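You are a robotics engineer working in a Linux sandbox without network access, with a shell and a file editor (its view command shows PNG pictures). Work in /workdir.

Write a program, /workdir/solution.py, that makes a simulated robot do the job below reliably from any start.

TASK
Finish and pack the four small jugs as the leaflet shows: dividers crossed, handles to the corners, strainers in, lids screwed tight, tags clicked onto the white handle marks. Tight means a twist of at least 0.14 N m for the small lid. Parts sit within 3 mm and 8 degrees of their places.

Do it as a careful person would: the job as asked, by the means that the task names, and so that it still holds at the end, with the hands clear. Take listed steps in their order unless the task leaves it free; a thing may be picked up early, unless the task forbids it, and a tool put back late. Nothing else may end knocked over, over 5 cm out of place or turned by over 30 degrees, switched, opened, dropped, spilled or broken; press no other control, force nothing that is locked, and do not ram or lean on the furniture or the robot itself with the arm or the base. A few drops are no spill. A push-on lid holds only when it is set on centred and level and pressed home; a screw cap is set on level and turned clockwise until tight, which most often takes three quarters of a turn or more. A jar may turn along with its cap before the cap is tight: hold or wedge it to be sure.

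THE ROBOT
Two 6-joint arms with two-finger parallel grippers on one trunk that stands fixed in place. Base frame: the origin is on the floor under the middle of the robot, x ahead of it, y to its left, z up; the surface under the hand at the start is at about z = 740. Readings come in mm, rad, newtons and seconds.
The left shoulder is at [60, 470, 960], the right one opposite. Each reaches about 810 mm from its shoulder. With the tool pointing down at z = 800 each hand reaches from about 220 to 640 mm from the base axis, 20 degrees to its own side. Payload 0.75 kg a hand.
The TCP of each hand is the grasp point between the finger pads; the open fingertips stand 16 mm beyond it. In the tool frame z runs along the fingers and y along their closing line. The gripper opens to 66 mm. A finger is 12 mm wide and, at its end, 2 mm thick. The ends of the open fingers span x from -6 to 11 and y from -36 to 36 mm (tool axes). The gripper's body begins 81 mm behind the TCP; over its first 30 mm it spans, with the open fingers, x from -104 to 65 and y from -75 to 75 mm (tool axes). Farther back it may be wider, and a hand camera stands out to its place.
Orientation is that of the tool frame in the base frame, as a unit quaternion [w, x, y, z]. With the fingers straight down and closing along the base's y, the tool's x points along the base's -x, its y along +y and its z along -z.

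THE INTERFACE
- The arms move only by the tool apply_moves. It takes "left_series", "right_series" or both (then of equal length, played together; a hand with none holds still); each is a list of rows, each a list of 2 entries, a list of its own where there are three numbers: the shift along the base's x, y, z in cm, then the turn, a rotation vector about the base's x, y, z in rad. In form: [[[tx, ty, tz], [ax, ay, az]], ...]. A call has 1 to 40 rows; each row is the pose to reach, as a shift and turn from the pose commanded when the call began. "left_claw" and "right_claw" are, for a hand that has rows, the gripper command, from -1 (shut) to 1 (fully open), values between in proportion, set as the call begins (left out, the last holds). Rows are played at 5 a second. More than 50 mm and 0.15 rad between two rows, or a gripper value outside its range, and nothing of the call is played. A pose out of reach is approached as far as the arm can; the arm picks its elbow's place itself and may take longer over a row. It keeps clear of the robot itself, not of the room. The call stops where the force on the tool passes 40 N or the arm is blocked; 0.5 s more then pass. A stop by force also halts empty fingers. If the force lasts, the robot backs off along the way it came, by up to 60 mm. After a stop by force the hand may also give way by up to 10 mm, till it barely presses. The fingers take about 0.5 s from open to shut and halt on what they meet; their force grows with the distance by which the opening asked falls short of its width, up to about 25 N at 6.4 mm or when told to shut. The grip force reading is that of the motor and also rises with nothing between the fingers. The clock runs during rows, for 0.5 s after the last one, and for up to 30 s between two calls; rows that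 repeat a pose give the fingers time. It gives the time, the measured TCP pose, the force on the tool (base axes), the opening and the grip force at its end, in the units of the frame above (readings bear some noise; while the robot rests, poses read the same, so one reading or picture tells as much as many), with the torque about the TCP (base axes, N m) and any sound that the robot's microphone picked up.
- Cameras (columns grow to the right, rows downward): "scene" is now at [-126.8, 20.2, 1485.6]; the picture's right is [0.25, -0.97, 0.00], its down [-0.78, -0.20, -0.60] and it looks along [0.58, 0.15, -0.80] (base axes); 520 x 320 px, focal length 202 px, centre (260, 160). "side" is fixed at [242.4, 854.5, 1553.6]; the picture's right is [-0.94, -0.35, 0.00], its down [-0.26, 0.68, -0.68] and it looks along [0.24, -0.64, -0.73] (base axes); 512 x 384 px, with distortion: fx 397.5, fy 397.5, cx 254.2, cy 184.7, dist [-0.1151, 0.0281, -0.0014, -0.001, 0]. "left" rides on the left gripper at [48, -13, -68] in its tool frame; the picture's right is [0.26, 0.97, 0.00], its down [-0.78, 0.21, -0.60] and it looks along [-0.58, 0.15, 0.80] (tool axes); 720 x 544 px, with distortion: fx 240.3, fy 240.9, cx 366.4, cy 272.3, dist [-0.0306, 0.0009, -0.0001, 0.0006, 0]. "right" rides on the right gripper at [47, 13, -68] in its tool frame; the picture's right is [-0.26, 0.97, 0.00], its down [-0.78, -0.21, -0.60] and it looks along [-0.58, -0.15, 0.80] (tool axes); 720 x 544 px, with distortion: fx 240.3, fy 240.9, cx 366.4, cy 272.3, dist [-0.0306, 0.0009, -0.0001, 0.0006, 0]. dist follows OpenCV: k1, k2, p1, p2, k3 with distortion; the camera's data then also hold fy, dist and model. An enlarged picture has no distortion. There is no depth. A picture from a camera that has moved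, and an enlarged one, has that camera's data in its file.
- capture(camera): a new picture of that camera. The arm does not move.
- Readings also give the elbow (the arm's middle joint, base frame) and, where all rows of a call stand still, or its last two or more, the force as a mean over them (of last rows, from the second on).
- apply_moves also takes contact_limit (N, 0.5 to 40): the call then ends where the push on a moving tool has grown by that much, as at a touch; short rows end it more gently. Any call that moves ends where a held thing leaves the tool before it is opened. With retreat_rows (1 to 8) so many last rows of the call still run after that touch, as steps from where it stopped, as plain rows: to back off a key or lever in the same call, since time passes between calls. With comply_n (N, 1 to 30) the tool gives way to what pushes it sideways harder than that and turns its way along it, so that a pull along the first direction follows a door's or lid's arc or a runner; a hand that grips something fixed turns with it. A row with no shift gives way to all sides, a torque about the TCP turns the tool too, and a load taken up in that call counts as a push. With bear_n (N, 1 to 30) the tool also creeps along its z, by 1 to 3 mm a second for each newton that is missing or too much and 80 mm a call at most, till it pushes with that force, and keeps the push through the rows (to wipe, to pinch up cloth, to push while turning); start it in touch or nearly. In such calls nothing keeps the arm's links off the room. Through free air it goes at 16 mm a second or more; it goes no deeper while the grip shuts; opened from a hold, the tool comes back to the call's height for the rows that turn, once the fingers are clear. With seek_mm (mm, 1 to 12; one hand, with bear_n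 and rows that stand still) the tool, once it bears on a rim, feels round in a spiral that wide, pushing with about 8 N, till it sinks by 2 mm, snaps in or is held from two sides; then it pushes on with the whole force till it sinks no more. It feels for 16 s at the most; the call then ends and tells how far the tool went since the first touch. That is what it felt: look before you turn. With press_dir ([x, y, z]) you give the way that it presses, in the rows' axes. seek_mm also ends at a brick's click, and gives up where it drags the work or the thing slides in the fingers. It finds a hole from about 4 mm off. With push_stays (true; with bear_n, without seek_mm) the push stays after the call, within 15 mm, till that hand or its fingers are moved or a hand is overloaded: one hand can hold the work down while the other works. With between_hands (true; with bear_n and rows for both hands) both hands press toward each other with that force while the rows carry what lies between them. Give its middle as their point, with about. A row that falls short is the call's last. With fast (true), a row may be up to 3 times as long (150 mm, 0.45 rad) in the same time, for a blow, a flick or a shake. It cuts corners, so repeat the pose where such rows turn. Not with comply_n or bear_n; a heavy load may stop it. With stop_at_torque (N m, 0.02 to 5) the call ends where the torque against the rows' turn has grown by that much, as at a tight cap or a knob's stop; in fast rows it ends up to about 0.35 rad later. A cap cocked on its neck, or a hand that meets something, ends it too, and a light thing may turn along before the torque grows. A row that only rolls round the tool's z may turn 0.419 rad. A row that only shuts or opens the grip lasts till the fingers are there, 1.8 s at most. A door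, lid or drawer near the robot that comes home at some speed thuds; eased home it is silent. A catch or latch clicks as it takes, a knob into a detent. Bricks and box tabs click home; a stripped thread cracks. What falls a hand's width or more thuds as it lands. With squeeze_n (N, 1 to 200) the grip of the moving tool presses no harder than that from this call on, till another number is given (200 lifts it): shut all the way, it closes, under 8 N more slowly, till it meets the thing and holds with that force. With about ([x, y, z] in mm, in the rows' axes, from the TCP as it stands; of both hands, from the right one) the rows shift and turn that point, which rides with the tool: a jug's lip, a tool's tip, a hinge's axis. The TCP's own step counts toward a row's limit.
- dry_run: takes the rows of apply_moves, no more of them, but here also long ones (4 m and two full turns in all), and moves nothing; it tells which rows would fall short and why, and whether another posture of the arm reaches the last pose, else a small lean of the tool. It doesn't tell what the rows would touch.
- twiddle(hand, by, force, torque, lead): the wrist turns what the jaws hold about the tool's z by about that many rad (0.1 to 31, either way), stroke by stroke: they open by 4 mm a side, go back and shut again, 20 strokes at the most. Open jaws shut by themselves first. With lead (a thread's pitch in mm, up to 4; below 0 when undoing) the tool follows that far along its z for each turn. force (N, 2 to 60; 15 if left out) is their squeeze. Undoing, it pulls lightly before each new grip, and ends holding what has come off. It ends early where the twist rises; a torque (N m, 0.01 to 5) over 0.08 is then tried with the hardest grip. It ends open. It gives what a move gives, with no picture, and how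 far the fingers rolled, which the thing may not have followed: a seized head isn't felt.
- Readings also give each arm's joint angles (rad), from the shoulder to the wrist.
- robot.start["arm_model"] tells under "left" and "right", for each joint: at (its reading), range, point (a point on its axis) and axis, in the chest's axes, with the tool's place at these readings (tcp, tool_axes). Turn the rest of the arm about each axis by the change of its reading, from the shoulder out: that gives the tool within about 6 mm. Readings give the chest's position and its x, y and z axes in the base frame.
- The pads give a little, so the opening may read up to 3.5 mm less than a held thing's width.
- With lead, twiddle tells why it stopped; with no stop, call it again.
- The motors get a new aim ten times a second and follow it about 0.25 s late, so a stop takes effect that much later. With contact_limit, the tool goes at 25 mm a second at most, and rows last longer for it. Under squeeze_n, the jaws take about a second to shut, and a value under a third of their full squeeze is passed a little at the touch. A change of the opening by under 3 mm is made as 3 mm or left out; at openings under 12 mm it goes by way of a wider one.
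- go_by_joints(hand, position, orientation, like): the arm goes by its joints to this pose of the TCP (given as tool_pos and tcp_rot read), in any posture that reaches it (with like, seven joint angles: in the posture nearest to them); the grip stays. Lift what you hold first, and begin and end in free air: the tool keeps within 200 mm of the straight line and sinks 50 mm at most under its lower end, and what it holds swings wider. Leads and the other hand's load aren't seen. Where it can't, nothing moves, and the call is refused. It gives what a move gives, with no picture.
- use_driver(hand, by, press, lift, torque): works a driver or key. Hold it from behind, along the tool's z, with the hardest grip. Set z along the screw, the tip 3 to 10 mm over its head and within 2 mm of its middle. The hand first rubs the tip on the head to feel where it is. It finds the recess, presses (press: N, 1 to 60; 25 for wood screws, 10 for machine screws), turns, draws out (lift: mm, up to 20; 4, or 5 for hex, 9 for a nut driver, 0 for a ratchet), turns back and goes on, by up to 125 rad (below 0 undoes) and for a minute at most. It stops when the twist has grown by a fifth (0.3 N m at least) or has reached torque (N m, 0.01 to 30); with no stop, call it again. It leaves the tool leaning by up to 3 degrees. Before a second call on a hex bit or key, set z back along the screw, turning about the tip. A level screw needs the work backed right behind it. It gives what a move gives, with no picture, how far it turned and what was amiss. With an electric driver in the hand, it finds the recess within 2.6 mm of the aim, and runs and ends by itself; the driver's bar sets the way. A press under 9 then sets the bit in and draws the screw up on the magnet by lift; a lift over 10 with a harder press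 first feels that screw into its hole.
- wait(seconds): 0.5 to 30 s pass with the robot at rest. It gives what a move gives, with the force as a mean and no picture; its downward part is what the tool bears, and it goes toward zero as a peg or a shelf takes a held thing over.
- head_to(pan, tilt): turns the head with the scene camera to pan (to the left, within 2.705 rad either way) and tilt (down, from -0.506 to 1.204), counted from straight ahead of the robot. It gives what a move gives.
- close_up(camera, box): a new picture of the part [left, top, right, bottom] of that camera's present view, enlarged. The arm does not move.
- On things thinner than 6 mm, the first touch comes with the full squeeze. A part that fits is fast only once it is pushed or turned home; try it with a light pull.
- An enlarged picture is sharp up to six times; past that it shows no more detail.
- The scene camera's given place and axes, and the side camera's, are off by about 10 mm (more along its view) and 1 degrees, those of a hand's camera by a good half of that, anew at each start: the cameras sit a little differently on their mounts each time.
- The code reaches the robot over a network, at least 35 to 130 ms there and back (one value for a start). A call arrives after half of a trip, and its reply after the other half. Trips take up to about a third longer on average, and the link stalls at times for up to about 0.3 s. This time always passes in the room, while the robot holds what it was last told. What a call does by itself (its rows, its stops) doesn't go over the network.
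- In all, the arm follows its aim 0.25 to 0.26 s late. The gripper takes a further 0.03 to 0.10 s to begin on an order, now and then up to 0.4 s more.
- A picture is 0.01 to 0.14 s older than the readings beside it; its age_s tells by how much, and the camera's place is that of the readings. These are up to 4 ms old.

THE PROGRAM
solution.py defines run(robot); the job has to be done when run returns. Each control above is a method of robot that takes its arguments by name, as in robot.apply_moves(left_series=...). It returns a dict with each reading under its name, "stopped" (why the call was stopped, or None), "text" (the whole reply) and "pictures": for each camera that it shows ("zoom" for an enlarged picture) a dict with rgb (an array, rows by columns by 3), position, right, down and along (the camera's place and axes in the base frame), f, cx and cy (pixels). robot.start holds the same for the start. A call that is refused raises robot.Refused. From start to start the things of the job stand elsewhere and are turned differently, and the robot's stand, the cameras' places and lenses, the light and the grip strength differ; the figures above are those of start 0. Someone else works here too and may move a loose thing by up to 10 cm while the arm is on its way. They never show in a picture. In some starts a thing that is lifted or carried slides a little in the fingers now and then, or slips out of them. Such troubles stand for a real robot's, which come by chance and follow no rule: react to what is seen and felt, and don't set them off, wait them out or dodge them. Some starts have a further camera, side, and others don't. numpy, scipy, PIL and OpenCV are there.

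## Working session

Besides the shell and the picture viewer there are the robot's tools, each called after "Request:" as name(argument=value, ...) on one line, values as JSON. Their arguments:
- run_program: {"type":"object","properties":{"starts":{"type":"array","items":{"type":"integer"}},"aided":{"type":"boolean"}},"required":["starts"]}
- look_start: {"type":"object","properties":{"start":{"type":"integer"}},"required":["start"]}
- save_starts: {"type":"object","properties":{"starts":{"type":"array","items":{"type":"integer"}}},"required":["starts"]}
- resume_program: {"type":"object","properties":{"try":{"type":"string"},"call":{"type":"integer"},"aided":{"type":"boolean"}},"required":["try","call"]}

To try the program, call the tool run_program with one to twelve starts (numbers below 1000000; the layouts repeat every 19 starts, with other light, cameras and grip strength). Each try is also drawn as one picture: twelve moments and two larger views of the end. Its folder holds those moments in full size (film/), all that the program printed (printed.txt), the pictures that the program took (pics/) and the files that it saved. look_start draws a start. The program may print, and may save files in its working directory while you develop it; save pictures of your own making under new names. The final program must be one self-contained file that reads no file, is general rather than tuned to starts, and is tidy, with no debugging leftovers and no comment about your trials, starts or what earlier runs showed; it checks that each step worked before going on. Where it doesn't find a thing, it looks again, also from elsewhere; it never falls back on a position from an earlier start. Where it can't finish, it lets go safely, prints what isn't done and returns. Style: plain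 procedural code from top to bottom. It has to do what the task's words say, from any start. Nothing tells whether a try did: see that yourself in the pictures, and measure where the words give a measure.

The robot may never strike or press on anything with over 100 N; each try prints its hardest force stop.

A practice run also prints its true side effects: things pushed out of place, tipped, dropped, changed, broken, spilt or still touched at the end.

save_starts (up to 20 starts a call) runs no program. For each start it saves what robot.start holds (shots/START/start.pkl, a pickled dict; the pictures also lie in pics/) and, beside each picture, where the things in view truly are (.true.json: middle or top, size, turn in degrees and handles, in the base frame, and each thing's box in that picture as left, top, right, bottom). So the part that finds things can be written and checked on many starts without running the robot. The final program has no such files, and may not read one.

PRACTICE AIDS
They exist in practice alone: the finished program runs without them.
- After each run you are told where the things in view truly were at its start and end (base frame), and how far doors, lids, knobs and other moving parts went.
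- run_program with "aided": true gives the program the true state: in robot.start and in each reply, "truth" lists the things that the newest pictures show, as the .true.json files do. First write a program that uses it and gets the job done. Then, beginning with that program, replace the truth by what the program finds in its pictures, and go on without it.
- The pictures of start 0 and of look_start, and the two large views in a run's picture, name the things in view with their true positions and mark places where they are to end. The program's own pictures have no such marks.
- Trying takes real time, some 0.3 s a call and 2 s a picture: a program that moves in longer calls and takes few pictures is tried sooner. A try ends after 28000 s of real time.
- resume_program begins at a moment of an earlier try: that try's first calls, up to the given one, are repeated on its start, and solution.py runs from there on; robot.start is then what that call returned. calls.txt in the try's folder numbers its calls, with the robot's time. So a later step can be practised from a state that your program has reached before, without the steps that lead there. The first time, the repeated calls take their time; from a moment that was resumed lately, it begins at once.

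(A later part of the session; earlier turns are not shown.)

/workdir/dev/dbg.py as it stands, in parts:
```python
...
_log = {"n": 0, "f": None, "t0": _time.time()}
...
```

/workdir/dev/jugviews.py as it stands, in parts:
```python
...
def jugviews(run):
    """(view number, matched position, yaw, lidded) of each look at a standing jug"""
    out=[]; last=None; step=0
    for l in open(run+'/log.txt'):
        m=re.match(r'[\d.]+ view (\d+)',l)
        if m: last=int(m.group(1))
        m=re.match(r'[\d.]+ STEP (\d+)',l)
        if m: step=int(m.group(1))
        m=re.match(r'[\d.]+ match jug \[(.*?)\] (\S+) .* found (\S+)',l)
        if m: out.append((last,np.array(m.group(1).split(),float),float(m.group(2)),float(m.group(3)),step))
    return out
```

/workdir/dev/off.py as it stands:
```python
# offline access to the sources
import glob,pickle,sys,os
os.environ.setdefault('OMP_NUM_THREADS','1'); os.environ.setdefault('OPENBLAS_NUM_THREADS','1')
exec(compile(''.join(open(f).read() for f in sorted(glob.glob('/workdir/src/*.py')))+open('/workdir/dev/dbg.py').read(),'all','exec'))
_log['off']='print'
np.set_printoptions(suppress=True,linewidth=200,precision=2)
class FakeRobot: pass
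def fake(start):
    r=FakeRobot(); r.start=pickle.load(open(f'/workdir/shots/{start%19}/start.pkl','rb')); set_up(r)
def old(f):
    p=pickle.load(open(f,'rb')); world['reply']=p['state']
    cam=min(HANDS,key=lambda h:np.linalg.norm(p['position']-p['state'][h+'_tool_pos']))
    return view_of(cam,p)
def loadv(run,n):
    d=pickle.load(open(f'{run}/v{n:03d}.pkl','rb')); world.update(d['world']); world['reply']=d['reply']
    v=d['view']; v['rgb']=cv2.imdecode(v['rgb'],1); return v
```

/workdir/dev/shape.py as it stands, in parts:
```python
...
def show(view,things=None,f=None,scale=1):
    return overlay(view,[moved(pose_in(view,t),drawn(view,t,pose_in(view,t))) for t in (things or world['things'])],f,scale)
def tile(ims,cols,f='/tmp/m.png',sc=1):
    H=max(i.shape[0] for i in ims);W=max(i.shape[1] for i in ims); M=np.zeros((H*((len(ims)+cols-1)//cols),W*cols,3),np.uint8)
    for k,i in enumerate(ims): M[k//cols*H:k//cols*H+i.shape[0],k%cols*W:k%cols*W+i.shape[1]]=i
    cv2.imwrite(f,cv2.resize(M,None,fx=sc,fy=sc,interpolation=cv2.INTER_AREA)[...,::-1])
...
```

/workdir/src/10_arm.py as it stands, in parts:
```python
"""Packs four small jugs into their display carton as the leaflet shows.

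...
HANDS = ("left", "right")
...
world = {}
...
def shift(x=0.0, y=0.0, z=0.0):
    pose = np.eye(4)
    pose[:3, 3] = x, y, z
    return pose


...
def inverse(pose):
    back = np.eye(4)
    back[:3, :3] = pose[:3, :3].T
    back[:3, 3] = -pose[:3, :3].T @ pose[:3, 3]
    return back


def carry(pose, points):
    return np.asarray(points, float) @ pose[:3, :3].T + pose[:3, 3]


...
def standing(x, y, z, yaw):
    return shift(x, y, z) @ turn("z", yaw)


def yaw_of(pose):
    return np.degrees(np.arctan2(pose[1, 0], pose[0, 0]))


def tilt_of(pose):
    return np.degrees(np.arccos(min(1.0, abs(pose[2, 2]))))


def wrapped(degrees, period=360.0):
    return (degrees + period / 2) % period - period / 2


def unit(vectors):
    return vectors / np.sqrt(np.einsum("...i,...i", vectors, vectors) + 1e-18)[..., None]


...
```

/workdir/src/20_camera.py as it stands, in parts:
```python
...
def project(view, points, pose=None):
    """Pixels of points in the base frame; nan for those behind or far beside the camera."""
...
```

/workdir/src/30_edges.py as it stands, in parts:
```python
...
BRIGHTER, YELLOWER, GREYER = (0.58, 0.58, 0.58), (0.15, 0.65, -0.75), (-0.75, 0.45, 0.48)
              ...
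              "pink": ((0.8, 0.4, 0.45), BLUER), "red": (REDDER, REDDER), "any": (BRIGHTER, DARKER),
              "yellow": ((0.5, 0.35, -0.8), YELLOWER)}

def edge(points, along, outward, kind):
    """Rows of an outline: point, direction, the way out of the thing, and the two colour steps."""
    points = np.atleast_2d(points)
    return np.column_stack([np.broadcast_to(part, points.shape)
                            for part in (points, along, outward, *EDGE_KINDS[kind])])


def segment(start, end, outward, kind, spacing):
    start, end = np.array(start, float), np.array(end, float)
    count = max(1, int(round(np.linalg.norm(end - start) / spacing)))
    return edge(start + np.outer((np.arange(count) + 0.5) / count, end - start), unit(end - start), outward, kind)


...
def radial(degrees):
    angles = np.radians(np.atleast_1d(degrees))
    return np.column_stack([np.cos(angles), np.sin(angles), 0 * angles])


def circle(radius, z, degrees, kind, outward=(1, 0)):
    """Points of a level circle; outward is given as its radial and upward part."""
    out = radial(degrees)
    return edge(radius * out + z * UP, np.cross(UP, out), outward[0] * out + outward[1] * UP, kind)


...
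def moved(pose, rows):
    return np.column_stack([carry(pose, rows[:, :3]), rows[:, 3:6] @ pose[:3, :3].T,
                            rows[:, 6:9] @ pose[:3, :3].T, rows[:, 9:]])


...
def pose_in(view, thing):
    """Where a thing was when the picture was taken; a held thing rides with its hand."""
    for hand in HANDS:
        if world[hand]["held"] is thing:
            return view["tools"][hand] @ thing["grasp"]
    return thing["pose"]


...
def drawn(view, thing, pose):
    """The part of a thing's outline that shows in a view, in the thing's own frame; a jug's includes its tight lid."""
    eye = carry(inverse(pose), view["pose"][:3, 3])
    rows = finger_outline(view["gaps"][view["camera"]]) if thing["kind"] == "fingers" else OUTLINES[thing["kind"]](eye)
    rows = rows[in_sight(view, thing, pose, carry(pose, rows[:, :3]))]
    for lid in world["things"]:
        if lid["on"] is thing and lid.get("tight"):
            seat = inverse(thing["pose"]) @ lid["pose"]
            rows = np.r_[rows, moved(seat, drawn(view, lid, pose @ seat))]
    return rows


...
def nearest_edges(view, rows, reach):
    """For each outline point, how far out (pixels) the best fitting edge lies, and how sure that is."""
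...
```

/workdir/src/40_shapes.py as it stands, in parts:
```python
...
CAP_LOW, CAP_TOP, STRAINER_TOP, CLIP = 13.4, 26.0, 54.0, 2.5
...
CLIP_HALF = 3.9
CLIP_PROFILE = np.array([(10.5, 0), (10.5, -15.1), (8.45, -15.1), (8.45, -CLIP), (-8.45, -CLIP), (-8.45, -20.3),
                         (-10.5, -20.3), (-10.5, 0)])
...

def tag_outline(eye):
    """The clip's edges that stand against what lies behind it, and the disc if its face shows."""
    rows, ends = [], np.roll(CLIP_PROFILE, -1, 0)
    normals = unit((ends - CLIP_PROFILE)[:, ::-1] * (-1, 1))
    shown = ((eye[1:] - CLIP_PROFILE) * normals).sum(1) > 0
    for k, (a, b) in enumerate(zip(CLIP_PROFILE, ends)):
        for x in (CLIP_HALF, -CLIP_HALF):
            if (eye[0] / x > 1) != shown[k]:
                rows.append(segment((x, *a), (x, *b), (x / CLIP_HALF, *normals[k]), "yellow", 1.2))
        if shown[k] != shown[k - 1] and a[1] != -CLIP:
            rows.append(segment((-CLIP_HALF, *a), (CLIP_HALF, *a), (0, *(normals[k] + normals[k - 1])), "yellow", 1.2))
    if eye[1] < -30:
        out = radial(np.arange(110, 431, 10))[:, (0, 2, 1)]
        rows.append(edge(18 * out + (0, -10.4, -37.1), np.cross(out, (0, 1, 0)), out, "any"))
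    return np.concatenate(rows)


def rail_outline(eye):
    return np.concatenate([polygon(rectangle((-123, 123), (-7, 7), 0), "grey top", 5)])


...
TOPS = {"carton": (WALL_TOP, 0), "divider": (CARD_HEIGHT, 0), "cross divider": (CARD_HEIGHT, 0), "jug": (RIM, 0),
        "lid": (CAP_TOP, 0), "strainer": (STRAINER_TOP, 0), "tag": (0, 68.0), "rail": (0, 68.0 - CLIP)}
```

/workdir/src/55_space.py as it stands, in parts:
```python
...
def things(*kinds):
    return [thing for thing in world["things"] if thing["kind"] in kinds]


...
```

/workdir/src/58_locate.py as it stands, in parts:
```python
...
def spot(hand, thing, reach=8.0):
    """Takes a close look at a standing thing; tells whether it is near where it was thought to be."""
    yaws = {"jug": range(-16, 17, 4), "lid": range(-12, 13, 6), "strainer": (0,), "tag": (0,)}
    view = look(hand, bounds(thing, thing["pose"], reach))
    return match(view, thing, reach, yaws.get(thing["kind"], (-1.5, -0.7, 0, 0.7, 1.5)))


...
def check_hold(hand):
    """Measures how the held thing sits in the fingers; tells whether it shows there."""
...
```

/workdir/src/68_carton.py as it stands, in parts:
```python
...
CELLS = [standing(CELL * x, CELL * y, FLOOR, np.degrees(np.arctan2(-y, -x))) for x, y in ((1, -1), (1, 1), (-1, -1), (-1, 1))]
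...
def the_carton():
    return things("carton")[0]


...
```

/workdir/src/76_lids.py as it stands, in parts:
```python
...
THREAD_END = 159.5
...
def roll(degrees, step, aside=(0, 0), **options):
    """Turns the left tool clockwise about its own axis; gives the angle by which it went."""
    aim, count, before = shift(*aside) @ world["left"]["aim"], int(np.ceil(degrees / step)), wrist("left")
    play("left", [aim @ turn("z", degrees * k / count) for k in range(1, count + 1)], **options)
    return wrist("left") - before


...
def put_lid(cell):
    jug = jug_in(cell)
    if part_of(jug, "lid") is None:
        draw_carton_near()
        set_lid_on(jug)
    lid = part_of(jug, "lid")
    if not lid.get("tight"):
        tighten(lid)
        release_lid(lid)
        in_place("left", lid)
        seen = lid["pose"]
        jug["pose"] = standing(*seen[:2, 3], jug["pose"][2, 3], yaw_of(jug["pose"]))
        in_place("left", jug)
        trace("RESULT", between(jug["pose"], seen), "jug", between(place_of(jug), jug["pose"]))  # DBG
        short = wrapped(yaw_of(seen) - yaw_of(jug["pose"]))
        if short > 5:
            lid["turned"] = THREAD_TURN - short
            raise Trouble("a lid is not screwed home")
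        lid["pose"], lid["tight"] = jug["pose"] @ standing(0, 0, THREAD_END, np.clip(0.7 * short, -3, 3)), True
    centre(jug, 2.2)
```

```bash
cd /workdir && cat sv.py; cat dev/shape.py | head -40; cat src/20_camera.py | sed -n 60,149p
```

```text
# sv.py run n n n ... : views with outlines -> /tmp/m.png
exec(open('/workdir/dev/off.py').read()); exec(open('/workdir/dev/shape.py').read())
_log['off']=True
run=sys.argv[1]; ims=[]; sc=float(os.environ.get('SC',.6)); raw=os.environ.get('RAW')
for n in sys.argv[2:]:
    v=loadv('runs/'+run,int(n)); im=v['rgb'].copy() if raw else show(v); cv2.putText(im,n,(5,25),0,.8,(255,255,0),2); ims.append(im)
tile(ims,int(os.environ.get('C',3)),sc=sc)
from scipy.optimize import least_squares
def overlay(view,rowsets,f=None,scale=1,reach=None):
    im=cv2.resize(view['rgb'],None,fx=scale,fy=scale,interpolation=cv2.INTER_CUBIC)
    for rows in rowsets:
        if len(rows)==0: continue
        for p in project(view,rows[:,:3]):
            if np.isfinite(p).all(): cv2.circle(im,tuple(int(v) for v in ((p+0.5)*scale-0.5)*16),16,(0,255,0),-1,cv2.LINE_AA,4)
    if f: cv2.imwrite(f,im[...,::-1])
    return im
def show(view,things=None,f=None,scale=1):
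    return overlay(view,[moved(pose_in(view,t),drawn(view,t,pose_in(view,t))) for t in (things or world['things'])],f,scale)
def tile(ims,cols,f='/tmp/m.png',sc=1):
    H=max(i.shape[0] for i in ims);W=max(i.shape[1] for i in ims); M=np.zeros((H*((len(ims)+cols-1)//cols),W*cols,3),np.uint8)
    for k,i in enumerate(ims): M[k//cols*H:k//cols*H+i.shape[0],k%cols*W:k%cols*W+i.shape[1]]=i
    cv2.imwrite(f,cv2.resize(M,None,fx=sc,fy=sc,interpolation=cv2.INTER_AREA)[...,::-1])
def shapefit(items,x0,sd,reaches):
    """items: list of (view, fn(x)->rows in base frame with constant count, visible fn(rows))"""
    x=np.array(x0,float); sd=np.array(sd,float)
    for reach in reaches:
        A=np.diag(sd**-2); b=-(x-x0)/sd**2; tot=[]
        for view,fn,vis,idx in items:
            rows=fn(x); ok=vis(rows,x); r=rows[ok]
            if len(r)<3: continue
            px,ac,off,sure=nearest_edges(view,r,reach); J=np.zeros((len(r),len(x)))
            for k in idx:
                d=x.copy(); d[k]+=sd[k]*1e-3; J[:,k]=((project(view,fn(d)[ok][:,:3])-px)*ac).sum(1)/(sd[k]*1e-3)
            w=sure/(1+(off/(0.5*reach))**2)**2; A+=J.T*w@J; b+=J.T@(w*off); tot+=list(off[sure>0.2])
        x+=np.linalg.solve(A,b)
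    print('n',len(tot),'mad px',1.48*np.median(np.abs(tot))); return x,np.sqrt(np.diag(np.linalg.inv(A)))
def warp(view,pose,axes,lo,hi,at,ppm,grid=10):
    """picture on the plane of the thing's frame spanned by two axes (a right, b up), third coordinate = at"""
    a,b=axes; c=3-a-b; W=int((hi[0]-lo[0])*ppm); H=int((hi[1]-lo[1])*ppm)
    P=np.zeros((H,W,3)); P[...,a]=lo[0]+np.arange(W)/ppm; P[...,b]=(hi[1]-np.arange(H)/ppm)[:,None]; P[...,c]=at
    im=cv2.remap(view['rgb'],np.nan_to_num(project(view,carry(pose,P)),nan=-9).astype(np.float32),None,cv2.INTER_CUBIC); im=(255*(im/255.)**.7).astype(np.uint8); o=im.copy()
    for x in np.arange(np.ceil(lo[0]/grid)*grid,hi[0],grid): cv2.line(o,(int((x-lo[0])*ppm),0),(int((x-lo[0])*ppm),H),(0,255,0))
    for y in np.arange(np.ceil(lo[1]/grid)*grid,hi[1],grid): cv2.line(o,(0,int((hi[1]-y)*ppm)),(W,int((hi[1]-y)*ppm)),(0,255,0))
    im=cv2.addWeighted(im,.7,o,.3,0)
    for x in np.arange(np.ceil(lo[0]/grid)*grid,hi[0],grid): cv2.putText(im,'%d'%x,(int((x-lo[0])*ppm)-8,H-3),0,.35,(255,255,0))
    for y in np.arange(np.ceil(lo[1]/grid)*grid,hi[1],grid): cv2.putText(im,'%d'%y,(0,int((hi[1]-y)*ppm)+4),0,.35,(255,255,0))
    return im

def look(camera, points=None):
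    """A new view; given points, it is enlarged as far as they all stay in it."""
    if points is not None:
        lens = world[camera]["lens"]
        pixels = np.clip(np.nan_to_num(project(lens, points, tool(camera) @ world[camera]["mount"])), 0, lens["size"])
        half = lens["size"] / 2 * max(0.25, (np.ptp(pixels, axis=0) / lens["size"]).max())
        if half[0] < 0.4 * lens["size"][0]:
            middle = np.clip((pixels.min(0) + pixels.max(0)) / 2, half, lens["size"] - half)
            corners = [int(value) for value in np.r_[middle - half, middle + half]]
            return view_of(camera, world["robot"].close_up(camera=camera, box=corners)["pictures"]["zoom"])
    return view_of(camera, world["robot"].capture(camera=camera)["pictures"][camera])


# ---------------------------------------------------------------- calibration of the arms

def spots(view):
    """Distinct spots of a hand camera's picture, away from the dark fingers."""
    dark = (cv2.blur(view["rgb"], (5, 5)).max(2) < 60).astype(np.uint8)
    dark = cv2.dilate(cv2.morphologyEx(dark, cv2.MORPH_OPEN, np.ones((7, 7))), np.ones((13, 13)))
    grey = cv2.cvtColor(view["rgb"], cv2.COLOR_RGB2GRAY)
    finder = cv2.SIFT_create(1200, contrastThreshold=0.015, enable_precise_upscale=True)
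    points, marks = finder.detectAndCompute(grey, 1 - dark)
    return (sight(view, [point.pt for point in points]), np.array([point.size for point in points]),
            np.sqrt(marks / marks.sum(1, keepdims=True)))


def matched_rays(views):
    """Pairs of rays that show the same spot in two views, with the views' numbers and a weight."""
    found = [spots(view) for view in views]
    pairs = []
    for (i, (rays_a, size_a, marks_a)), (j, (rays_b, size_b, marks_b)) in itertools.combinations(enumerate(found), 2):
        unlike = 1 - marks_a @ marks_b.T
        best, two = unlike.argmin(1), np.partition(unlike, 1, axis=1)
        good = two[:, 0] < 0.6 * two[:, 1]
        if views[i]["camera"] == views[j]["camera"]:
            good &= np.linalg.norm(rays_a - rays_b[best], axis=1) > 0.015
        if good.sum() < 12:
            continue
        a, b = rays_a[good], rays_b[best[good]]
        agree = cv2.findEssentialMat(a[:, :2] / a[:, 2:], b[:, :2] / b[:, 2:], np.eye(3), cv2.RANSAC, 0.99, 0.005)[1]
        if agree is not None and agree.sum() >= 12:
            size = np.maximum(size_a[good], size_b[best[good]])
            pairs.append((i, j, *(x[agree[:, 0] > 0] for x in (a, b, 1 / np.maximum(1, size / 5)))))
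    return pairs


def adjust_arms(views, known):
    """Finds each joint's zero and each hand camera's mount, so that matched rays meet.

    known: for each hand, the information matrix of its mount.
    """
    pairs = matched_rays(views)
    spread = np.r_[np.tile([1.5, 1.5, 1.5, 3, 1.5, 2, 6, 6, 6, 0.6, 0.6, 0.6], 2), np.full(6 * len(views), 0.06)]
    prior, errors = np.diag(spread ** -2.0), np.zeros(len(spread))
    prior[6:12, 6:12] += known["left"]
    prior[18:24, 18:24] += known["right"]
    for blur in np.maximum(0.08 * 0.7 ** np.arange(22), 0.0025):
        poses, slopes = [], []
        for k, view in enumerate(views):
            hand = view["camera"]
            own, jitter = 12 * HANDS.index(hand), 24 + 6 * k
            joints = view["joints"] + np.radians(errors[own:own + 6] + errors[jitter:jitter + 6])
            held = chain(hand, joints)[2]
            pose = held @ twist(errors[own + 6:own + 12]) @ world[hand]["mount"]
            slope = np.zeros((6, len(errors)))
            slope[:, own:own + 6] = slope[:, jitter:jitter + 6] = np.radians(jacobian(hand, joints, pose[:3, 3]))
            slope[:3, own + 6:own + 9] = held[:3, :3]
            slope[:3, own + 9:own + 12] = np.radians(np.cross(held[:3, :3].T, pose[:3, 3] - held[:3, 3]).T)
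            slope[3:, own + 9:own + 12] = np.radians(held[:3, :3])
            poses.append(pose)
            slopes.append(slope)
        normal, pull, fitting = prior.copy(), prior @ errors, 0
        for i, j, a, b, trust in pairs:
            a, b = a @ poses[i][:3, :3].T, b @ poses[j][:3, :3].T
            base = poses[j][:3, 3] - poses[i][:3, 3]
            across, by_a, by_b = np.cross(a, b), np.cross(base, a), np.cross(b, base)
            scale = np.sqrt((by_a ** 2 + by_b ** 2).sum(1)) / trust
            miss = across @ base / scale
            across -= np.outer(across @ base, base) / (base @ base)
            slope = np.c_[-across, np.cross(a, by_b), across, np.cross(b, by_a)] / scale[:, None]
            weight = 0.3 / (blur * (1 + (miss / blur) ** 2)) ** 2
            both = np.r_[slopes[i], slopes[j]]
            normal += both.T @ (slope.T * weight @ slope) @ both
            pull += both.T @ (slope.T @ (weight * miss))
            fitting += np.sum(np.abs(miss) < blur)
        errors -= np.linalg.solve(normal, pull)
    trace("arms", fitting, sum(len(p[2]) for p in pairs), errors[:24], errors[24:].std())  # DBG
    world["cov"] = np.linalg.inv(normal)[:24, :24]  # DBG
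    return errors[:24].reshape(2, 12), fitting
```

```bash
cd /workdir && cat > /tmp/t.py <<'E'
exec(open('/workdir/dev/off.py').read()); exec(open('/workdir/dev/shape.py').read())
_log['off']=True
ims=[]
for run,n in (('053_start17',226),('053_start17',228),('053_start2',237),('053_start2',239),('053_start7',197),('053_start9',181)):
    v=loadv('runs/'+run,n); t=[world[h]['held'] for h in HANDS if world[h]['held']][0]
    im=show(v,[t]); cv2.putText(im,run[4:]+' %d'%n,(5,25),0,.8,(255,255,0),2); ims.append(im)
    print(run,n,v['camera'],'eye in tag',carry(inverse(pose_in(v,t)),v['pose'][:3,3]),'lean',round(tilt_of(t['grasp'])),len(drawn(v,t,pose_in(v,t))))
tile(ims,3,sc=.7)
E
python /tmp/t.py
```

```text
053_start17 226 left eye in tag [-72.17 -14.74  59.04] lean 16 78
053_start17 228 left eye in tag [-94.56 -15.61  23.79] lean 40 84
053_start2 237 left eye in tag [74.18 11.67 44.31] lean 24 83
053_start2 239 left eye in tag [88.81 12.75 11.12] lean 47 90
053_start7 197 left eye in tag [-66.19 -13.22  45.3 ] lean 24 86
053_start9 181 left eye in tag [-81.34 -12.71  49.81] lean 24 83
```

View /tmp/m.png

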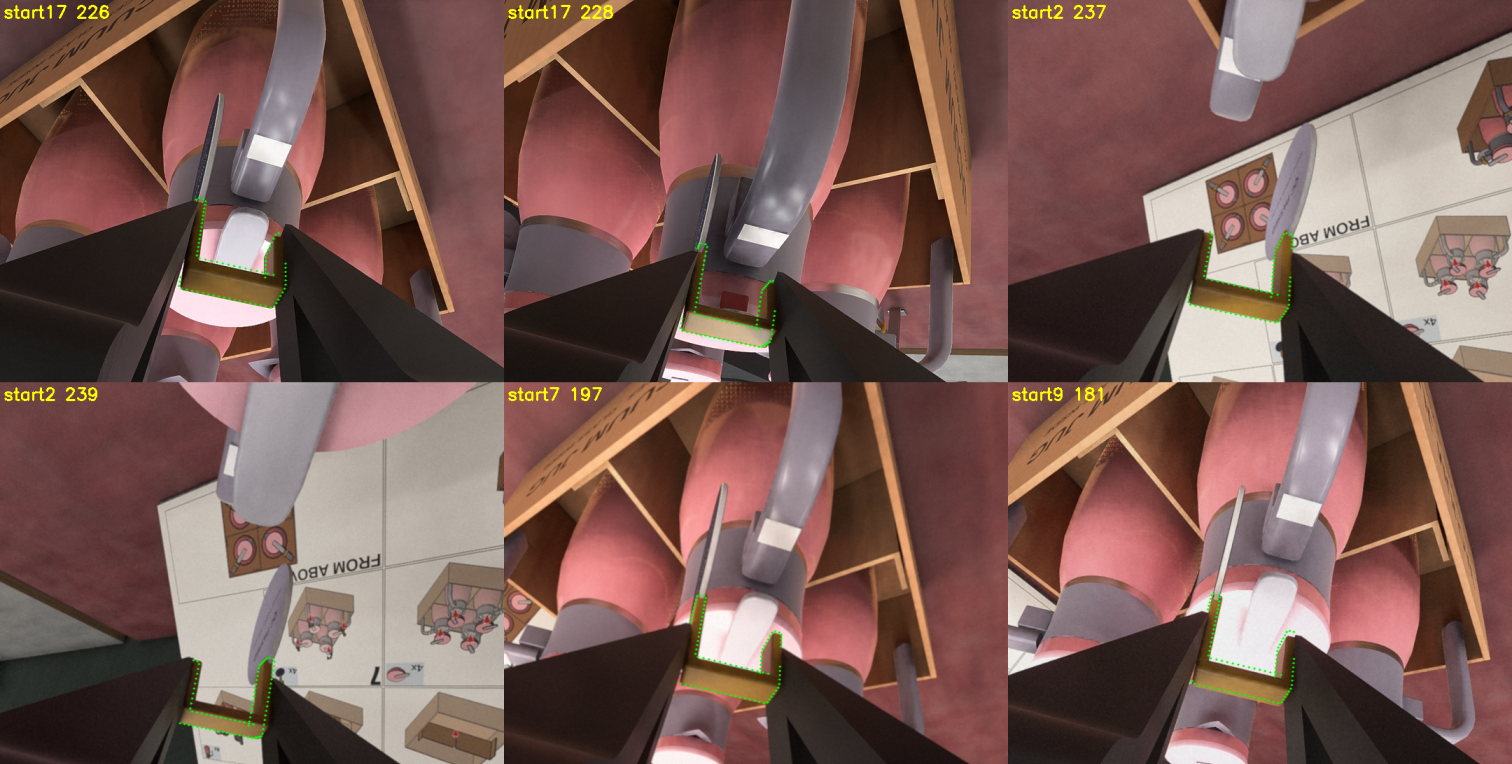

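```bash
cd /workdir && python - <<'E'
p='src/40_shapes.py'; s=open(p).read()
a=s.index('def tag_outline'); b=s.index('def rail_outline')
s=s[:a]+'''def tag_outline(eye):
    """The edges that stand against what lies behind the tag; from afar, the disc counts only if its face shows."""
    rows, ends, near = [], np.roll(CLIP_PROFILE, -1, 0), np.linalg.norm(eye) < 125
    normals, kind = unit((ends - CLIP_PROFILE)[:, ::-1] * (-1, 1)), "clip" if near else "yellow"
    shown = ((eye[1:] - CLIP_PROFILE) * normals).sum(1) > 0
    for k, (a, b) in enumerate(zip(CLIP_PROFILE, ends)):
        for x in (CLIP_HALF, -CLIP_HALF):
            if (eye[0] / x > 1) != shown[k]:
                rows.append(segment((x, *a), (x, *b), (x / CLIP_HALF, *normals[k]), kind, 1.2))
        if shown[k] != shown[k - 1] and a[1] != -CLIP:
            rows.append(segment((-CLIP_HALF, *a), (CLIP_HALF, *a), (0, *(normals[k] + normals[k - 1])), kind, 1.2))
    if near or eye[1] < -30:
        out = radial(np.arange(110, 431, 10))[:, (0, 2, 1)]
        for y, side in ((-10.4, -1), (-8.5, 1)):
            rim = edge(18 * out + (0, y, -37.1), np.cross(out, (0, 1, 0)), out + (0, side, 0), "any")
            rows.append(rim[(((eye - rim[:, :3]) * out).sum(1) > 0) != (side * (eye[1] - y) > 0)])
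    return np.concatenate(rows)


'''+s[b:]
open(p,'w').write(s)
p='src/30_edges.py'; s=open(p).read()
s=s.replace('''"yellow": ((0.5, 0.35, -0.8), YELLOWER)}''','''"yellow": ((0.5, 0.35, -0.8), YELLOWER), "clip": ((0.5, 0.35, -0.8), (0.1, -0.1, -0.99))}''')
open(p,'w').write(s)
E
cat > dev/t_hold.py <<'E'
exec(open('/workdir/dev/off.py').read()); exec(open('/workdir/dev/shape.py').read())
_log['off']=True
import re
kind=sys.argv[1]
for run in sys.argv[2:]:
    n=None; out=[]; ns=[]
    for l in open(f'runs/{run}/log.txt',errors='ignore'):
        w=l.split()
        if len(w)>2 and w[1]=='view': n=int(w[2])
        if ' hold '+kind in l: ns.append((n,float(l.split('tilt')[1].split()[0]),float(w[-1])))
    for n,t0,f0 in ns:
        v=loadv('runs/'+run,n); h=v['camera']; t=world[h]['held']; g0=t['grasp'].copy()
        look=lambda *a:v; got=[]
        _log['off']=True; tr0=trace
        def trace(*a):
            if a[0]=='hold': got.append(a)
        check_hold(h); trace=tr0
        d=inverse(g0)@t['grasp']
        out.append('%d:%.0f/%.0f %.2f/%.2f'%(n,t0,got[0][6],f0,got[0][-1]))
    print(run,' | '.join(out))
E
python dev/t_hold.py tag 053_start17 053_start2 053_start7 053_start9 053_start1 053_start14
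```

```text
053_start17 210:0/2 0.49/0.88 | 212:1/2 0.92/0.89 | 218:1/1 0.92/0.93 | 220:0/1 0.95/0.92 | 226:24/3 0.51/0.90 | 228:24/23 0.77/0.84 | 234:3/2 0.90/0.95 | 236:1/1 0.93/0.94 | 238:1/3 0.88/0.92 | 244:1/1 0.62/0.94 | 246:1/2 0.66/0.91 | 252:1/2 0.79/0.94 | 254:0/1 0.92/0.91 | 260:3/1 0.92/0.94 | 262:2/3 0.89/0.94
053_start2 189:3/2 0.96/0.96 | 191:0/2 0.94/0.93 | 197:4/2 0.69/0.89 | 199:1/1 0.70/0.89 | 205:2/2 0.90/0.88 | 207:0/1 0.94/0.88 | 213:3/2 0.87/0.96 | 215:1/2 0.84/0.92 | 221:3/2 0.89/0.82 | 223:1/1 0.94/0.85 | 229:2/2 0.77/0.86 | 231:0/1 0.84/0.87 | 237:22/0 0.63/0.96 | 239:2/15 0.56/0.70 | 255:1/12 0.55/0.72 | 257:1/0 0.57/0.78 | 261:1/17 0.32/0.68 | 262:13/13 0.57/0.79 | 264:1/5 0.59/0.92
053_start7 197:2/3 0.43/0.88 | 199:1/1 0.90/0.91 | 205:1/0 0.74/0.90 | 207:1/1 0.89/0.90 | 213:1/1 0.48/0.86 | 215:1/1 0.94/0.88 | 221:4/2 0.91/0.94 | 223:0/2 0.91/0.88 | 229:2/0 0.77/0.91 | 231:1/2 0.64/0.89 | 237:3/2 0.83/0.96 | 239:0/2 0.82/0.91 | 245:2/2 0.90/0.97 | 247:0/1 0.91/0.91
053_start9 181:1/3 0.46/0.92 | 183:1/1 0.91/0.95 | 189:1/1 0.98/0.92 | 191:0/2 0.95/0.84 | 197:0/1 0.52/0.86 | 199:1/1 0.93/0.89 | 205:3/3 0.88/0.91 | 207:1/0 0.95/0.91 | 213:3/2 0.86/0.92 | 215:0/2 0.89/0.94 | 219:2/1 0.87/0.95 | 225:3/3 0.88/0.89 | 227:0/0 0.93/0.89 | 233:2/2 0.86/0.94 | 235:0/1 0.73/0.86
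053_start1 184:4/2 0.89/0.93 | 186:6/2 0.92/0.90 | 192:1/1 0.85/0.89 | 194:9/2 0.84/0.86 | 200:2/2 0.91/0.95 | 202:5/1 0.90/0.92 | 208:4/2 0.96/0.94 | 210:2/1 0.92/0.88 | 216:4/2 0.92/0.91 | 218:1/2 0.95/0.97 | 224:2/3 0.83/0.92 | 226:0/2 0.77/0.83 | 232:0/1 0.58/0.94 | 234:0/0 0.57/0.92
053_start14 214:2/3 0.50/0.89 | 216:1/1 0.90/0.89 | 222:1/1 0.88/0.92 | 224:0/1 0.93/0.93 | 230:2/1 0.95/0.97 | 232:0/2 0.95/0.96 | 238:3/1 0.86/0.91 | 240:1/3 0.87/0.93 | 242:0/2 0.87/0.94 | 248:1/2 0.88/0.90 | 250:2/3 0.92/0.93 | 256:2/3 0.78/0.86 | 258:0/2 0.87/0.85 | 264:1/1 0.60/0.92 | 266:0/2 0.64/0.90
```

```bash
cd /workdir && cat > dev/t_match.py <<'E'
exec(open('/workdir/dev/off.py').read()); exec(open('/workdir/dev/shape.py').read())
_log['off']=True
import re
kind=sys.argv[1]; frm=int(os.environ.get('FROM',0))
for run in sys.argv[2:]:
    n=None; out=[]; ns=[]; st=0
    for l in open(f'runs/{run}/log.txt',errors='ignore'):
        w=l.split()
        if len(w)>2 and w[1]=='view': n=int(w[2])
        if len(w)>2 and w[1]=='STEP': st=int(w[2])
        if ' match '+kind in l and st>=frm: ns.append((n,np.array(re.findall(r'-?\d+\.?\d*',l.split('[')[1].split(']')[0]),float),float(w[-2])))
    for n,p0,f0 in ns:
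        v=loadv('runs/'+run,n); t=min(things(kind),key=lambda t:np.linalg.norm(t['pose'][:3,3]-p0)); look=lambda *a:v
        f=spot(v['camera'],t); d=t['pose'][:3,3]-p0
        out.append('%d:%.2f/%.2f%s'%(n,f0,f,' d%.1f,%.1f'%(np.hypot(*d[:2]),d[2]) if np.linalg.norm(d)>0.7 else ''))
    print(run,' | '.join(out))
E
python dev/t_match.py tag 053_start17 053_start7; FROM=17 python dev/t_match.py jug 053_start2 053_start16; FROM=17 python dev/t_match.py carton 053_start2 053_start16
```

```text
053_start17 208:0.87/0.87 | 209:0.84/0.87 d0.8,-0.7 | 216:0.78/0.78 | 217:0.87/0.92 | 223:0.90/0.90 | 224:0.92/0.92 | 225:0.90/0.91 d0.8,-0.9 | 232:0.77/0.77 | 233:0.93/0.91 | 241:0.89/0.91 | 242:0.91/0.91 | 243:0.91/0.96 | 250:0.87/0.87 | 251:0.88/0.90 | 257:0.87/0.87 | 258:0.89/0.89 | 259:0.88/0.95
053_start7 195:0.66/0.66 | 196:0.70/0.82 d0.6,-0.4 | 203:0.84/0.84 | 204:0.81/0.93 | 210:0.76/0.76 | 211:0.75/0.75 | 212:0.84/0.92 d0.5,-0.6 | 219:0.76/0.76 | 220:0.85/0.85 | 226:0.83/0.80 | 227:0.71/0.71 | 228:0.59/0.92 | 235:0.84/0.84 | 236:0.91/0.85 | 242:0.84/0.84 | 243:0.67/0.67 | 244:0.62/0.85
053_start2 190:0.59/0.59 | 192:0.53/0.53 | 194:0.61/0.61 | 206:0.68/0.68 | 208:0.66/0.66 | 210:0.70/0.70 | 222:0.79/0.79 | 224:0.74/0.74 | 226:0.74/0.74 | 238:0.50/0.50 | 240:0.00/0.00 | 256:0.58/0.58 | 258:0.59/0.59
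053_start16 208:0.70/0.70 | 210:0.72/0.72 | 212:0.71/0.71 | 224:0.68/0.68 | 226:0.51/0.51 | 228:0.68/0.68 | 240:0.64/0.64 | 242:0.88/0.88 | 244:0.77/0.77 | 256:0.48/0.48 | 258:0.64/0.64 | 260:0.71/0.71 | 262:0.62/0.62 | 263:0.64/0.64 | 264:0.72/0.72 | 267:0.62/0.62 | 268:0.62/0.62 | 269:0.73/0.73 | 272:0.68/0.68 | 273:0.64/0.64 | 274:0.75/0.75 | 277:0.66/0.66 | 278:0.65/0.65 | 279:0.76/0.76 | 282:0.64/0.64 | 284:0.64/0.64 | 285:0.70/0.70 | 286:0.71/0.71 | 289:0.71/0.71 | 291:0.74/0.74 | 292:0.73/0.73 | 293:0.76/0.76 | 296:0.68/0.68 | 298:0.71/0.71
053_start2 241:0.00/0.00 | 244:0.00/0.00 | 246:0.00/0.00 | 248:0.49/0.49 | 249:0.47/0.47 | 251:0.00/0.00 | 253:0.49/0.49 | 254:0.48/0.48
053_start16 261:0.93/0.93 | 266:0.95/0.95 | 271:0.95/0.95 | 276:0.93/0.93 | 281:0.94/0.94 | 283:0.92/0.92 | 288:0.93/0.93 | 290:0.97/0.97 | 295:0.98/0.98 | 297:1.00/1.00
```

```bash
cd /workdir && cat > dev/found.py <<'E'
# found.py RUN kind views : outline after the match, green found, red not
exec(open('/workdir/dev/off.py').read()); exec(open('/workdir/dev/shape.py').read())
_log['off']=True
ims=[]
for a in sys.argv[2:]:
    run,n=a.split(':'); n=int(n); kind=sys.argv[1]
    v=loadv('runs/'+run,n); c=v['size']/2
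    t=min(things(kind),key=lambda t:np.nan_to_num(np.linalg.norm(project(v,carry(t['pose'],[(0,0,TOPS[kind][0]*.8)]))[0]-c),nan=1e9)); look=lambda *a:v
    on=None
    for l in open(f'runs/{run}/log.txt',errors='ignore'):
        w=l.split()
        if len(w)>2 and w[1]=='view': on=int(w[2])
        if on==n and ' match '+kind in l:
            p0=np.array(l.split('[')[1].split(']')[0].split(),float); t=min(things(kind),key=lambda t:np.linalg.norm(t['pose'][:3,3]-p0))
    f=spot(v['camera'],t); rows=moved(t['pose'],drawn(v,t,t['pose']))
    scale=v['focus'][0]/np.median(np.linalg.norm(rows[:,:3]-v['pose'][:3,3],axis=1)); near=max(1.5,.6*scale)
    px,ac,off,sure=nearest_edges(v,rows,near); ok=(sure>.15)&(np.abs(off)<.7*near)
    im=v['rgb'].copy()
    for p,o in zip(px,ok): cv2.circle(im,tuple(int(x) for x in p*16),24,(0,255,0) if o else (0,80,255),-1,cv2.LINE_AA,4)
    cv2.putText(im,'%s %.2f'%(a[4:],f),(5,25),0,.8,(255,255,0),2); ims.append(im)
tile(ims,int(os.environ.get('C',3)),sc=float(os.environ.get('SC',.75)))
E
python dev/found.py jug 053_start16:256 053_start16:262 053_start16:268 053_start16:226 053_start2:238 053_start2:192
```

```text
(no output)
```

View /tmp/m.png

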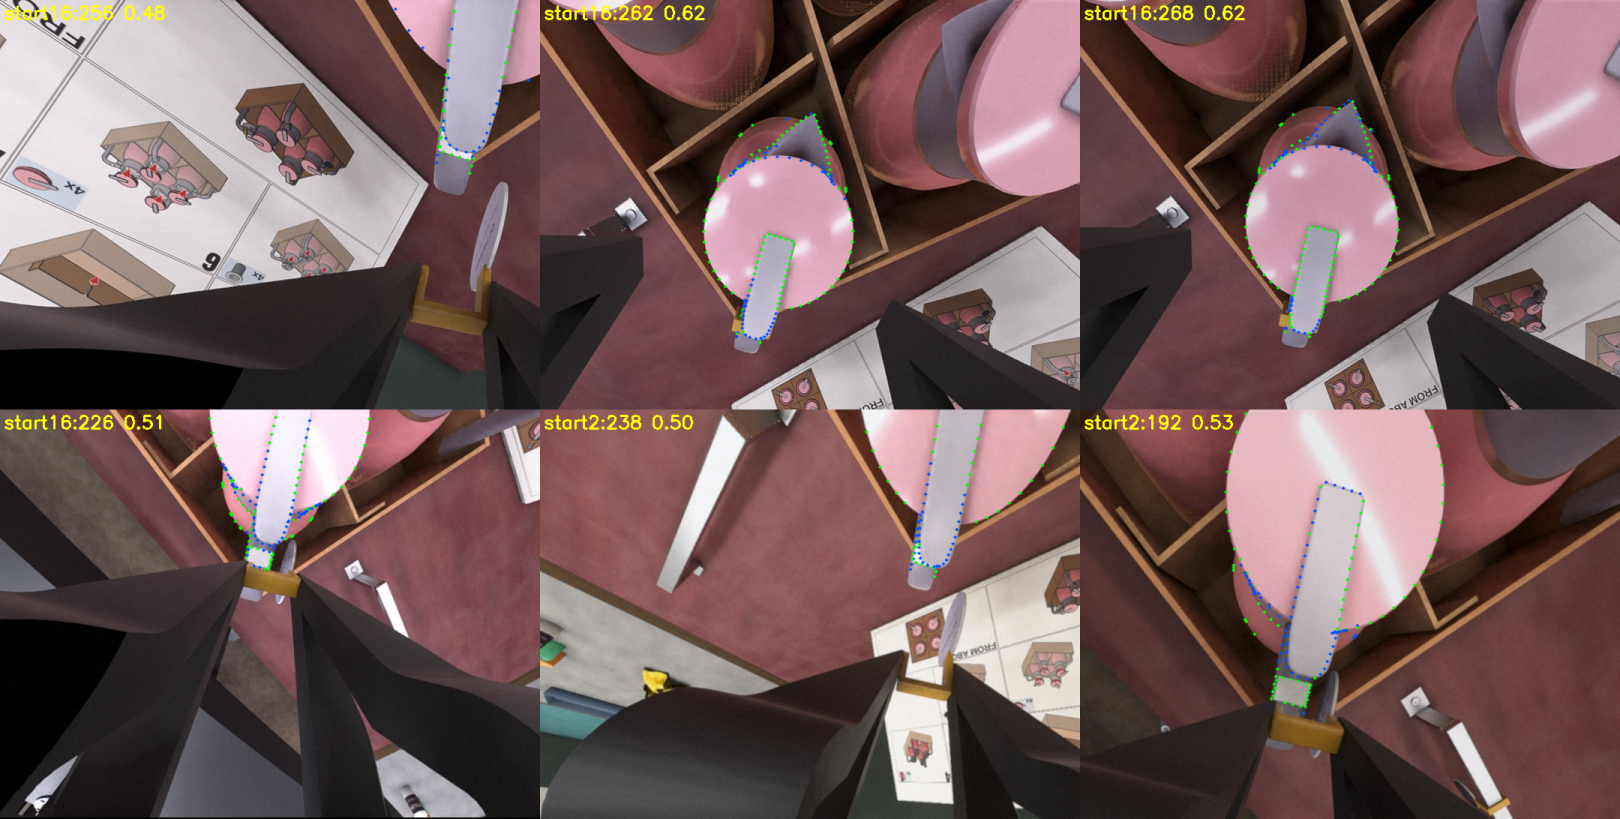

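```bash
cd /workdir && cat > dev/t_off.py <<'E'
exec(open('/workdir/dev/off.py').read()); exec(open('/workdir/dev/shape.py').read())
_log['off']=True
frm=int(os.environ.get('FROM',21)); E=[]
def truths(r):
    T=r.get('truth'); return T if isinstance(T,list) or T is None else T['things']
for run in sys.argv[1:]:
    n=None; st=0; items=[]; out=[]
    for l in open(f'runs/{run}/log.txt',errors='ignore'):
        w=l.split()
        if len(w)>2 and w[1]=='view': n=int(w[2])
        if len(w)>2 and w[1]=='STEP': st=int(w[2])
        if ' match jug' in l: p0=np.array(l.split('[')[1].split(']')[0].split(),float)
        if ' OFF jug' in l and frm<=st<int(os.environ.get('TO',99)): items.append((n,p0))
    for n,p0 in items:
        v=loadv('runs/'+run,n); T=truths(v) or truths(world['reply'])
        if T is None:
            import json
            continue
        j=min(things('jug'),key=lambda t:np.linalg.norm(t['pose'][:3,3]-p0)); look=lambda *a:v
        for l in things('lid'):
            if l.get('tight') and l['on'] is j and os.environ.get('SEAT0'): l['pose']=j['pose']@standing(0,0,THREAD_END,0)
        f=spot('left',j); c=the_carton()
        tc=[t for t in T if t['name']=='display carton']; tj=[t for t in T if t['name']=='small jug']
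        if not tc or not tj: continue
        tc=tc[0]; tj=min(tj,key=lambda t:np.linalg.norm(np.array(t['centre'][:2])-carry(j['pose'],(-20,0,0))[:2]))
        C=standing(*tc['centre'][:2],0,wrapped(tc['yaw'],90)); J=standing(*tj['centre'][:2],0,tj['yaw'])
        true=(inverse(C)@J); mine=inverse(c['pose'])@j['pose']@shift(-20); pl=j['cell']@shift(-20)
        e=np.r_[(mine-true)[:2,3],wrapped(yaw_of(mine)-yaw_of(true))]; k=[np.abs(x-j['cell']).sum()<1 for x in CELLS].index(True)
        E.append((k,*e,f,np.hypot(*(true-pl)[:2,3])))
        out.append('%d c%d e(%.1f %.1f %.1f) t%.1f'%(n,k,*e,E[-1][-1]))
    if os.environ.get('V'): print(run,' | '.join(out))
E=np.array(E)
for k in range(4):
    e=E[E[:,0]==k]; print(k,len(e),'mean',e[:,1:].mean(0),'sd',e[:,1:4].std(0))
E
sed -n 1,30p dev/tru.py; V=1 python dev/t_off.py 053_start1 053_start7 053_start9 053_start14 053_start16 053_start17
```

```text
"""tru.py RUN 'name|name' views... : truth at the reply before each view, and the belief of held things"""
import pickle,sys,re,numpy as np
for n in map(int,sys.argv[3:]):
    d=pickle.load(open('runs/%s/v%03d.pkl'%(sys.argv[1],n),'rb')); T=d['reply'].get('truth') or []; T=T if isinstance(T,list) else T['things']
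    H=[d['world'][h]['held'] for h in ('left','right') if d['world'][h]['held']]
    print(n,d['reply']['t'],*['%s(%d %d %d y%d t%d)'%(t['name'].split()[-1][:4],*t['centre'],t['yaw'],t['tilt']) for t in T if re.search(sys.argv[2],t['name'])],'| held',*[h['pose'][:3,3].round(1) for h in H])
053_start1 239 c0 e(1.0 1.4 2.4) t0.8 | 244 c0 e(-0.4 1.2 0.7) t2.7 | 249 c0 e(0.2 0.3 0.2) t0.8 | 251 c1 e(-0.0 0.7 0.8) t2.1 | 253 c2 e(0.4 -0.7 0.3) t1.1 | 255 c3 e(-0.3 0.2 0.1) t3.1 | 260 c3 e(-0.0 -0.9 0.6) t2.3
053_start7 252 c0 e(0.2 1.4 0.4) t1.6 | 257 c0 e(-0.3 1.1 0.3) t0.5 | 259 c1 e(-0.2 0.3 0.4) t2.0 | 261 c2 e(-0.2 0.7 0.7) t1.5 | 263 c3 e(-0.7 -0.1 -0.2) t2.5
053_start9 240 c0 e(-0.2 1.2 3.3) t1.7 | 245 c0 e(-0.6 0.8 1.7) t2.0 | 250 c0 e(-0.3 0.8 1.3) t1.9 | 252 c1 e(-3.4 0.4 5.0) t1.5 | 257 c1 e(-3.0 -0.1 0.9) t2.0 | 259 c2 e(-0.3 -0.3 0.2) t2.3 | 264 c2 e(-1.0 -1.5 0.1) t1.2 | 266 c3 e(-1.8 -0.7 0.8) t2.9
053_start14 271 c0 e(1.9 0.4 3.3) t1.1 | 276 c0 e(0.1 0.2 0.1) t2.9 | 281 c0 e(-0.6 1.3 0.8) t2.3 | 283 c1 e(-0.8 0.3 0.4) t2.2 | 288 c1 e(-0.5 0.1 -0.1) t0.1 | 290 c2 e(0.7 0.3 0.3) t2.9 | 295 c2 e(0.3 0.2 0.1) t1.1 | 297 c3 e(-0.2 -1.6 1.0) t2.8 | 302 c3 e(-0.6 -1.3 1.1) t1.1
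053_start16 262 c0 e(-0.7 0.4 -0.8) t3.2 | 267 c0 e(-1.0 0.6 -0.8) t3.1 | 272 c0 e(-1.1 0.5 -0.4) t3.1 | 277 c0 e(0.1 2.1 0.4) t1.3 | 282 c0 e(0.1 1.3 0.9) t1.3 | 284 c1 e(-0.6 1.1 1.3) t4.1 | 289 c1 e(-0.5 0.5 2.1) t0.9 | 291 c2 e(1.6 0.1 0.2) t2.2 | 296 c2 e(1.8 0.1 0.8) t2.3 | 298 c3 e(-0.5 -0.7 0.5) t2.1
053_start17 267 c0 e(-0.4 0.2 0.6) t1.1 | 269 c1 e(0.2 -0.1 -0.0) t1.1 | 271 c2 e(-0.0 0.0 0.8) t1.3 | 273 c3 e(0.2 -1.2 0.1) t1.1
0 17 mean [-0.13  0.9   0.84  0.65  1.85] sd [0.72 0.52 1.19]
1 9 mean [-0.98  0.35  1.21  0.67  1.78] sd [1.21 0.35 1.49]
2 9 mean [ 0.38 -0.11  0.39  0.7   1.76] sd [0.85 0.59 0.29]
3 8 mean [-0.51 -0.78  0.5   0.67  2.23] sd [0.57 0.54 0.44]
```

```bash
cd /workdir && python - <<'E'
p='src/30_edges.py'; s=open(p).read()
s=s.replace('''            rows = np.r_[rows, moved(seat, drawn(view, lid, pose @ seat))]''','''            rows = np.r_[rows[np.hypot(rows[:, 0], rows[:, 1]) > 29.4], moved(seat, drawn(view, lid, pose @ seat))]''')
open(p,'w').write(s)
p='src/76_lids.py'; s=open(p).read()
s=s.replace("np.clip(0.7 * short, -3, 3)), True","np.clip(short - np.clip(short, -1.5, 1.5), -3, 3)), True")
open(p,'w').write(s)
E
python dev/t_off.py 053_start1 053_start7 053_start9 053_start14 053_start16 053_start17;  FROM=13 TO=17 SEAT0=1 V=1 python dev/t_off.py 054_start1;  FROM=5 TO=9 python dev/t_off.py 053_start1 053_start7 053_start9 053_start14 053_start16 053_start17
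```

```text
0 17 mean [-0.12  0.9   0.85  0.66  1.85] sd [0.71 0.52 1.18]
1 9 mean [-0.97  0.35  1.17  0.68  1.78] sd [1.21 0.35 1.47]
2 9 mean [ 0.38 -0.12  0.4   0.7   1.76] sd [0.87 0.6  0.29]
3 8 mean [-0.51 -0.8   0.49  0.68  2.23] sd [0.58 0.52 0.43]
054_start1 119 c0 e(0.0 1.4 0.4) t4.9 | 124 c0 e(-0.2 0.5 0.1) t1.7 | 129 c0 e(-0.7 0.7 0.1) t1.2 | 139 c1 e(-0.2 0.2 0.2) t0.8 | 144 c1 e(-1.2 -0.9 0.6) t1.2 | 158 c2 e(-0.4 0.3 0.8) t3.1 | 163 c2 e(0.1 -0.5 -0.1) t2.5 | 177 c3 e(-0.4 0.0 0.3) t1.3
0 3 mean [-0.29  0.88  0.2   0.72  2.62] sd [0.34 0.35 0.12]
1 2 mean [-0.7  -0.32  0.36  0.73  0.96] sd [0.5  0.55 0.19]
2 2 mean [-0.12 -0.11  0.36  0.74  2.79] sd [0.26 0.41 0.45]
3 1 mean [-0.39  0.04  0.31  0.73  1.26] sd [0. 0. 0.]
0 7 mean [-0.06  0.37 -0.06  0.79  1.2 ] sd [0.51 0.4  0.43]
1 6 mean [-0.27  0.15  0.09  0.84  0.97] sd [0.7  0.41 0.35]
2 6 mean [ 0.18  0.04 -0.11  0.85  1.18] sd [0.41 0.32 0.19]
3 5 mean [-0.24 -0.02  0.21  0.83  1.1 ] sd [0.72 0.43 0.27]
```

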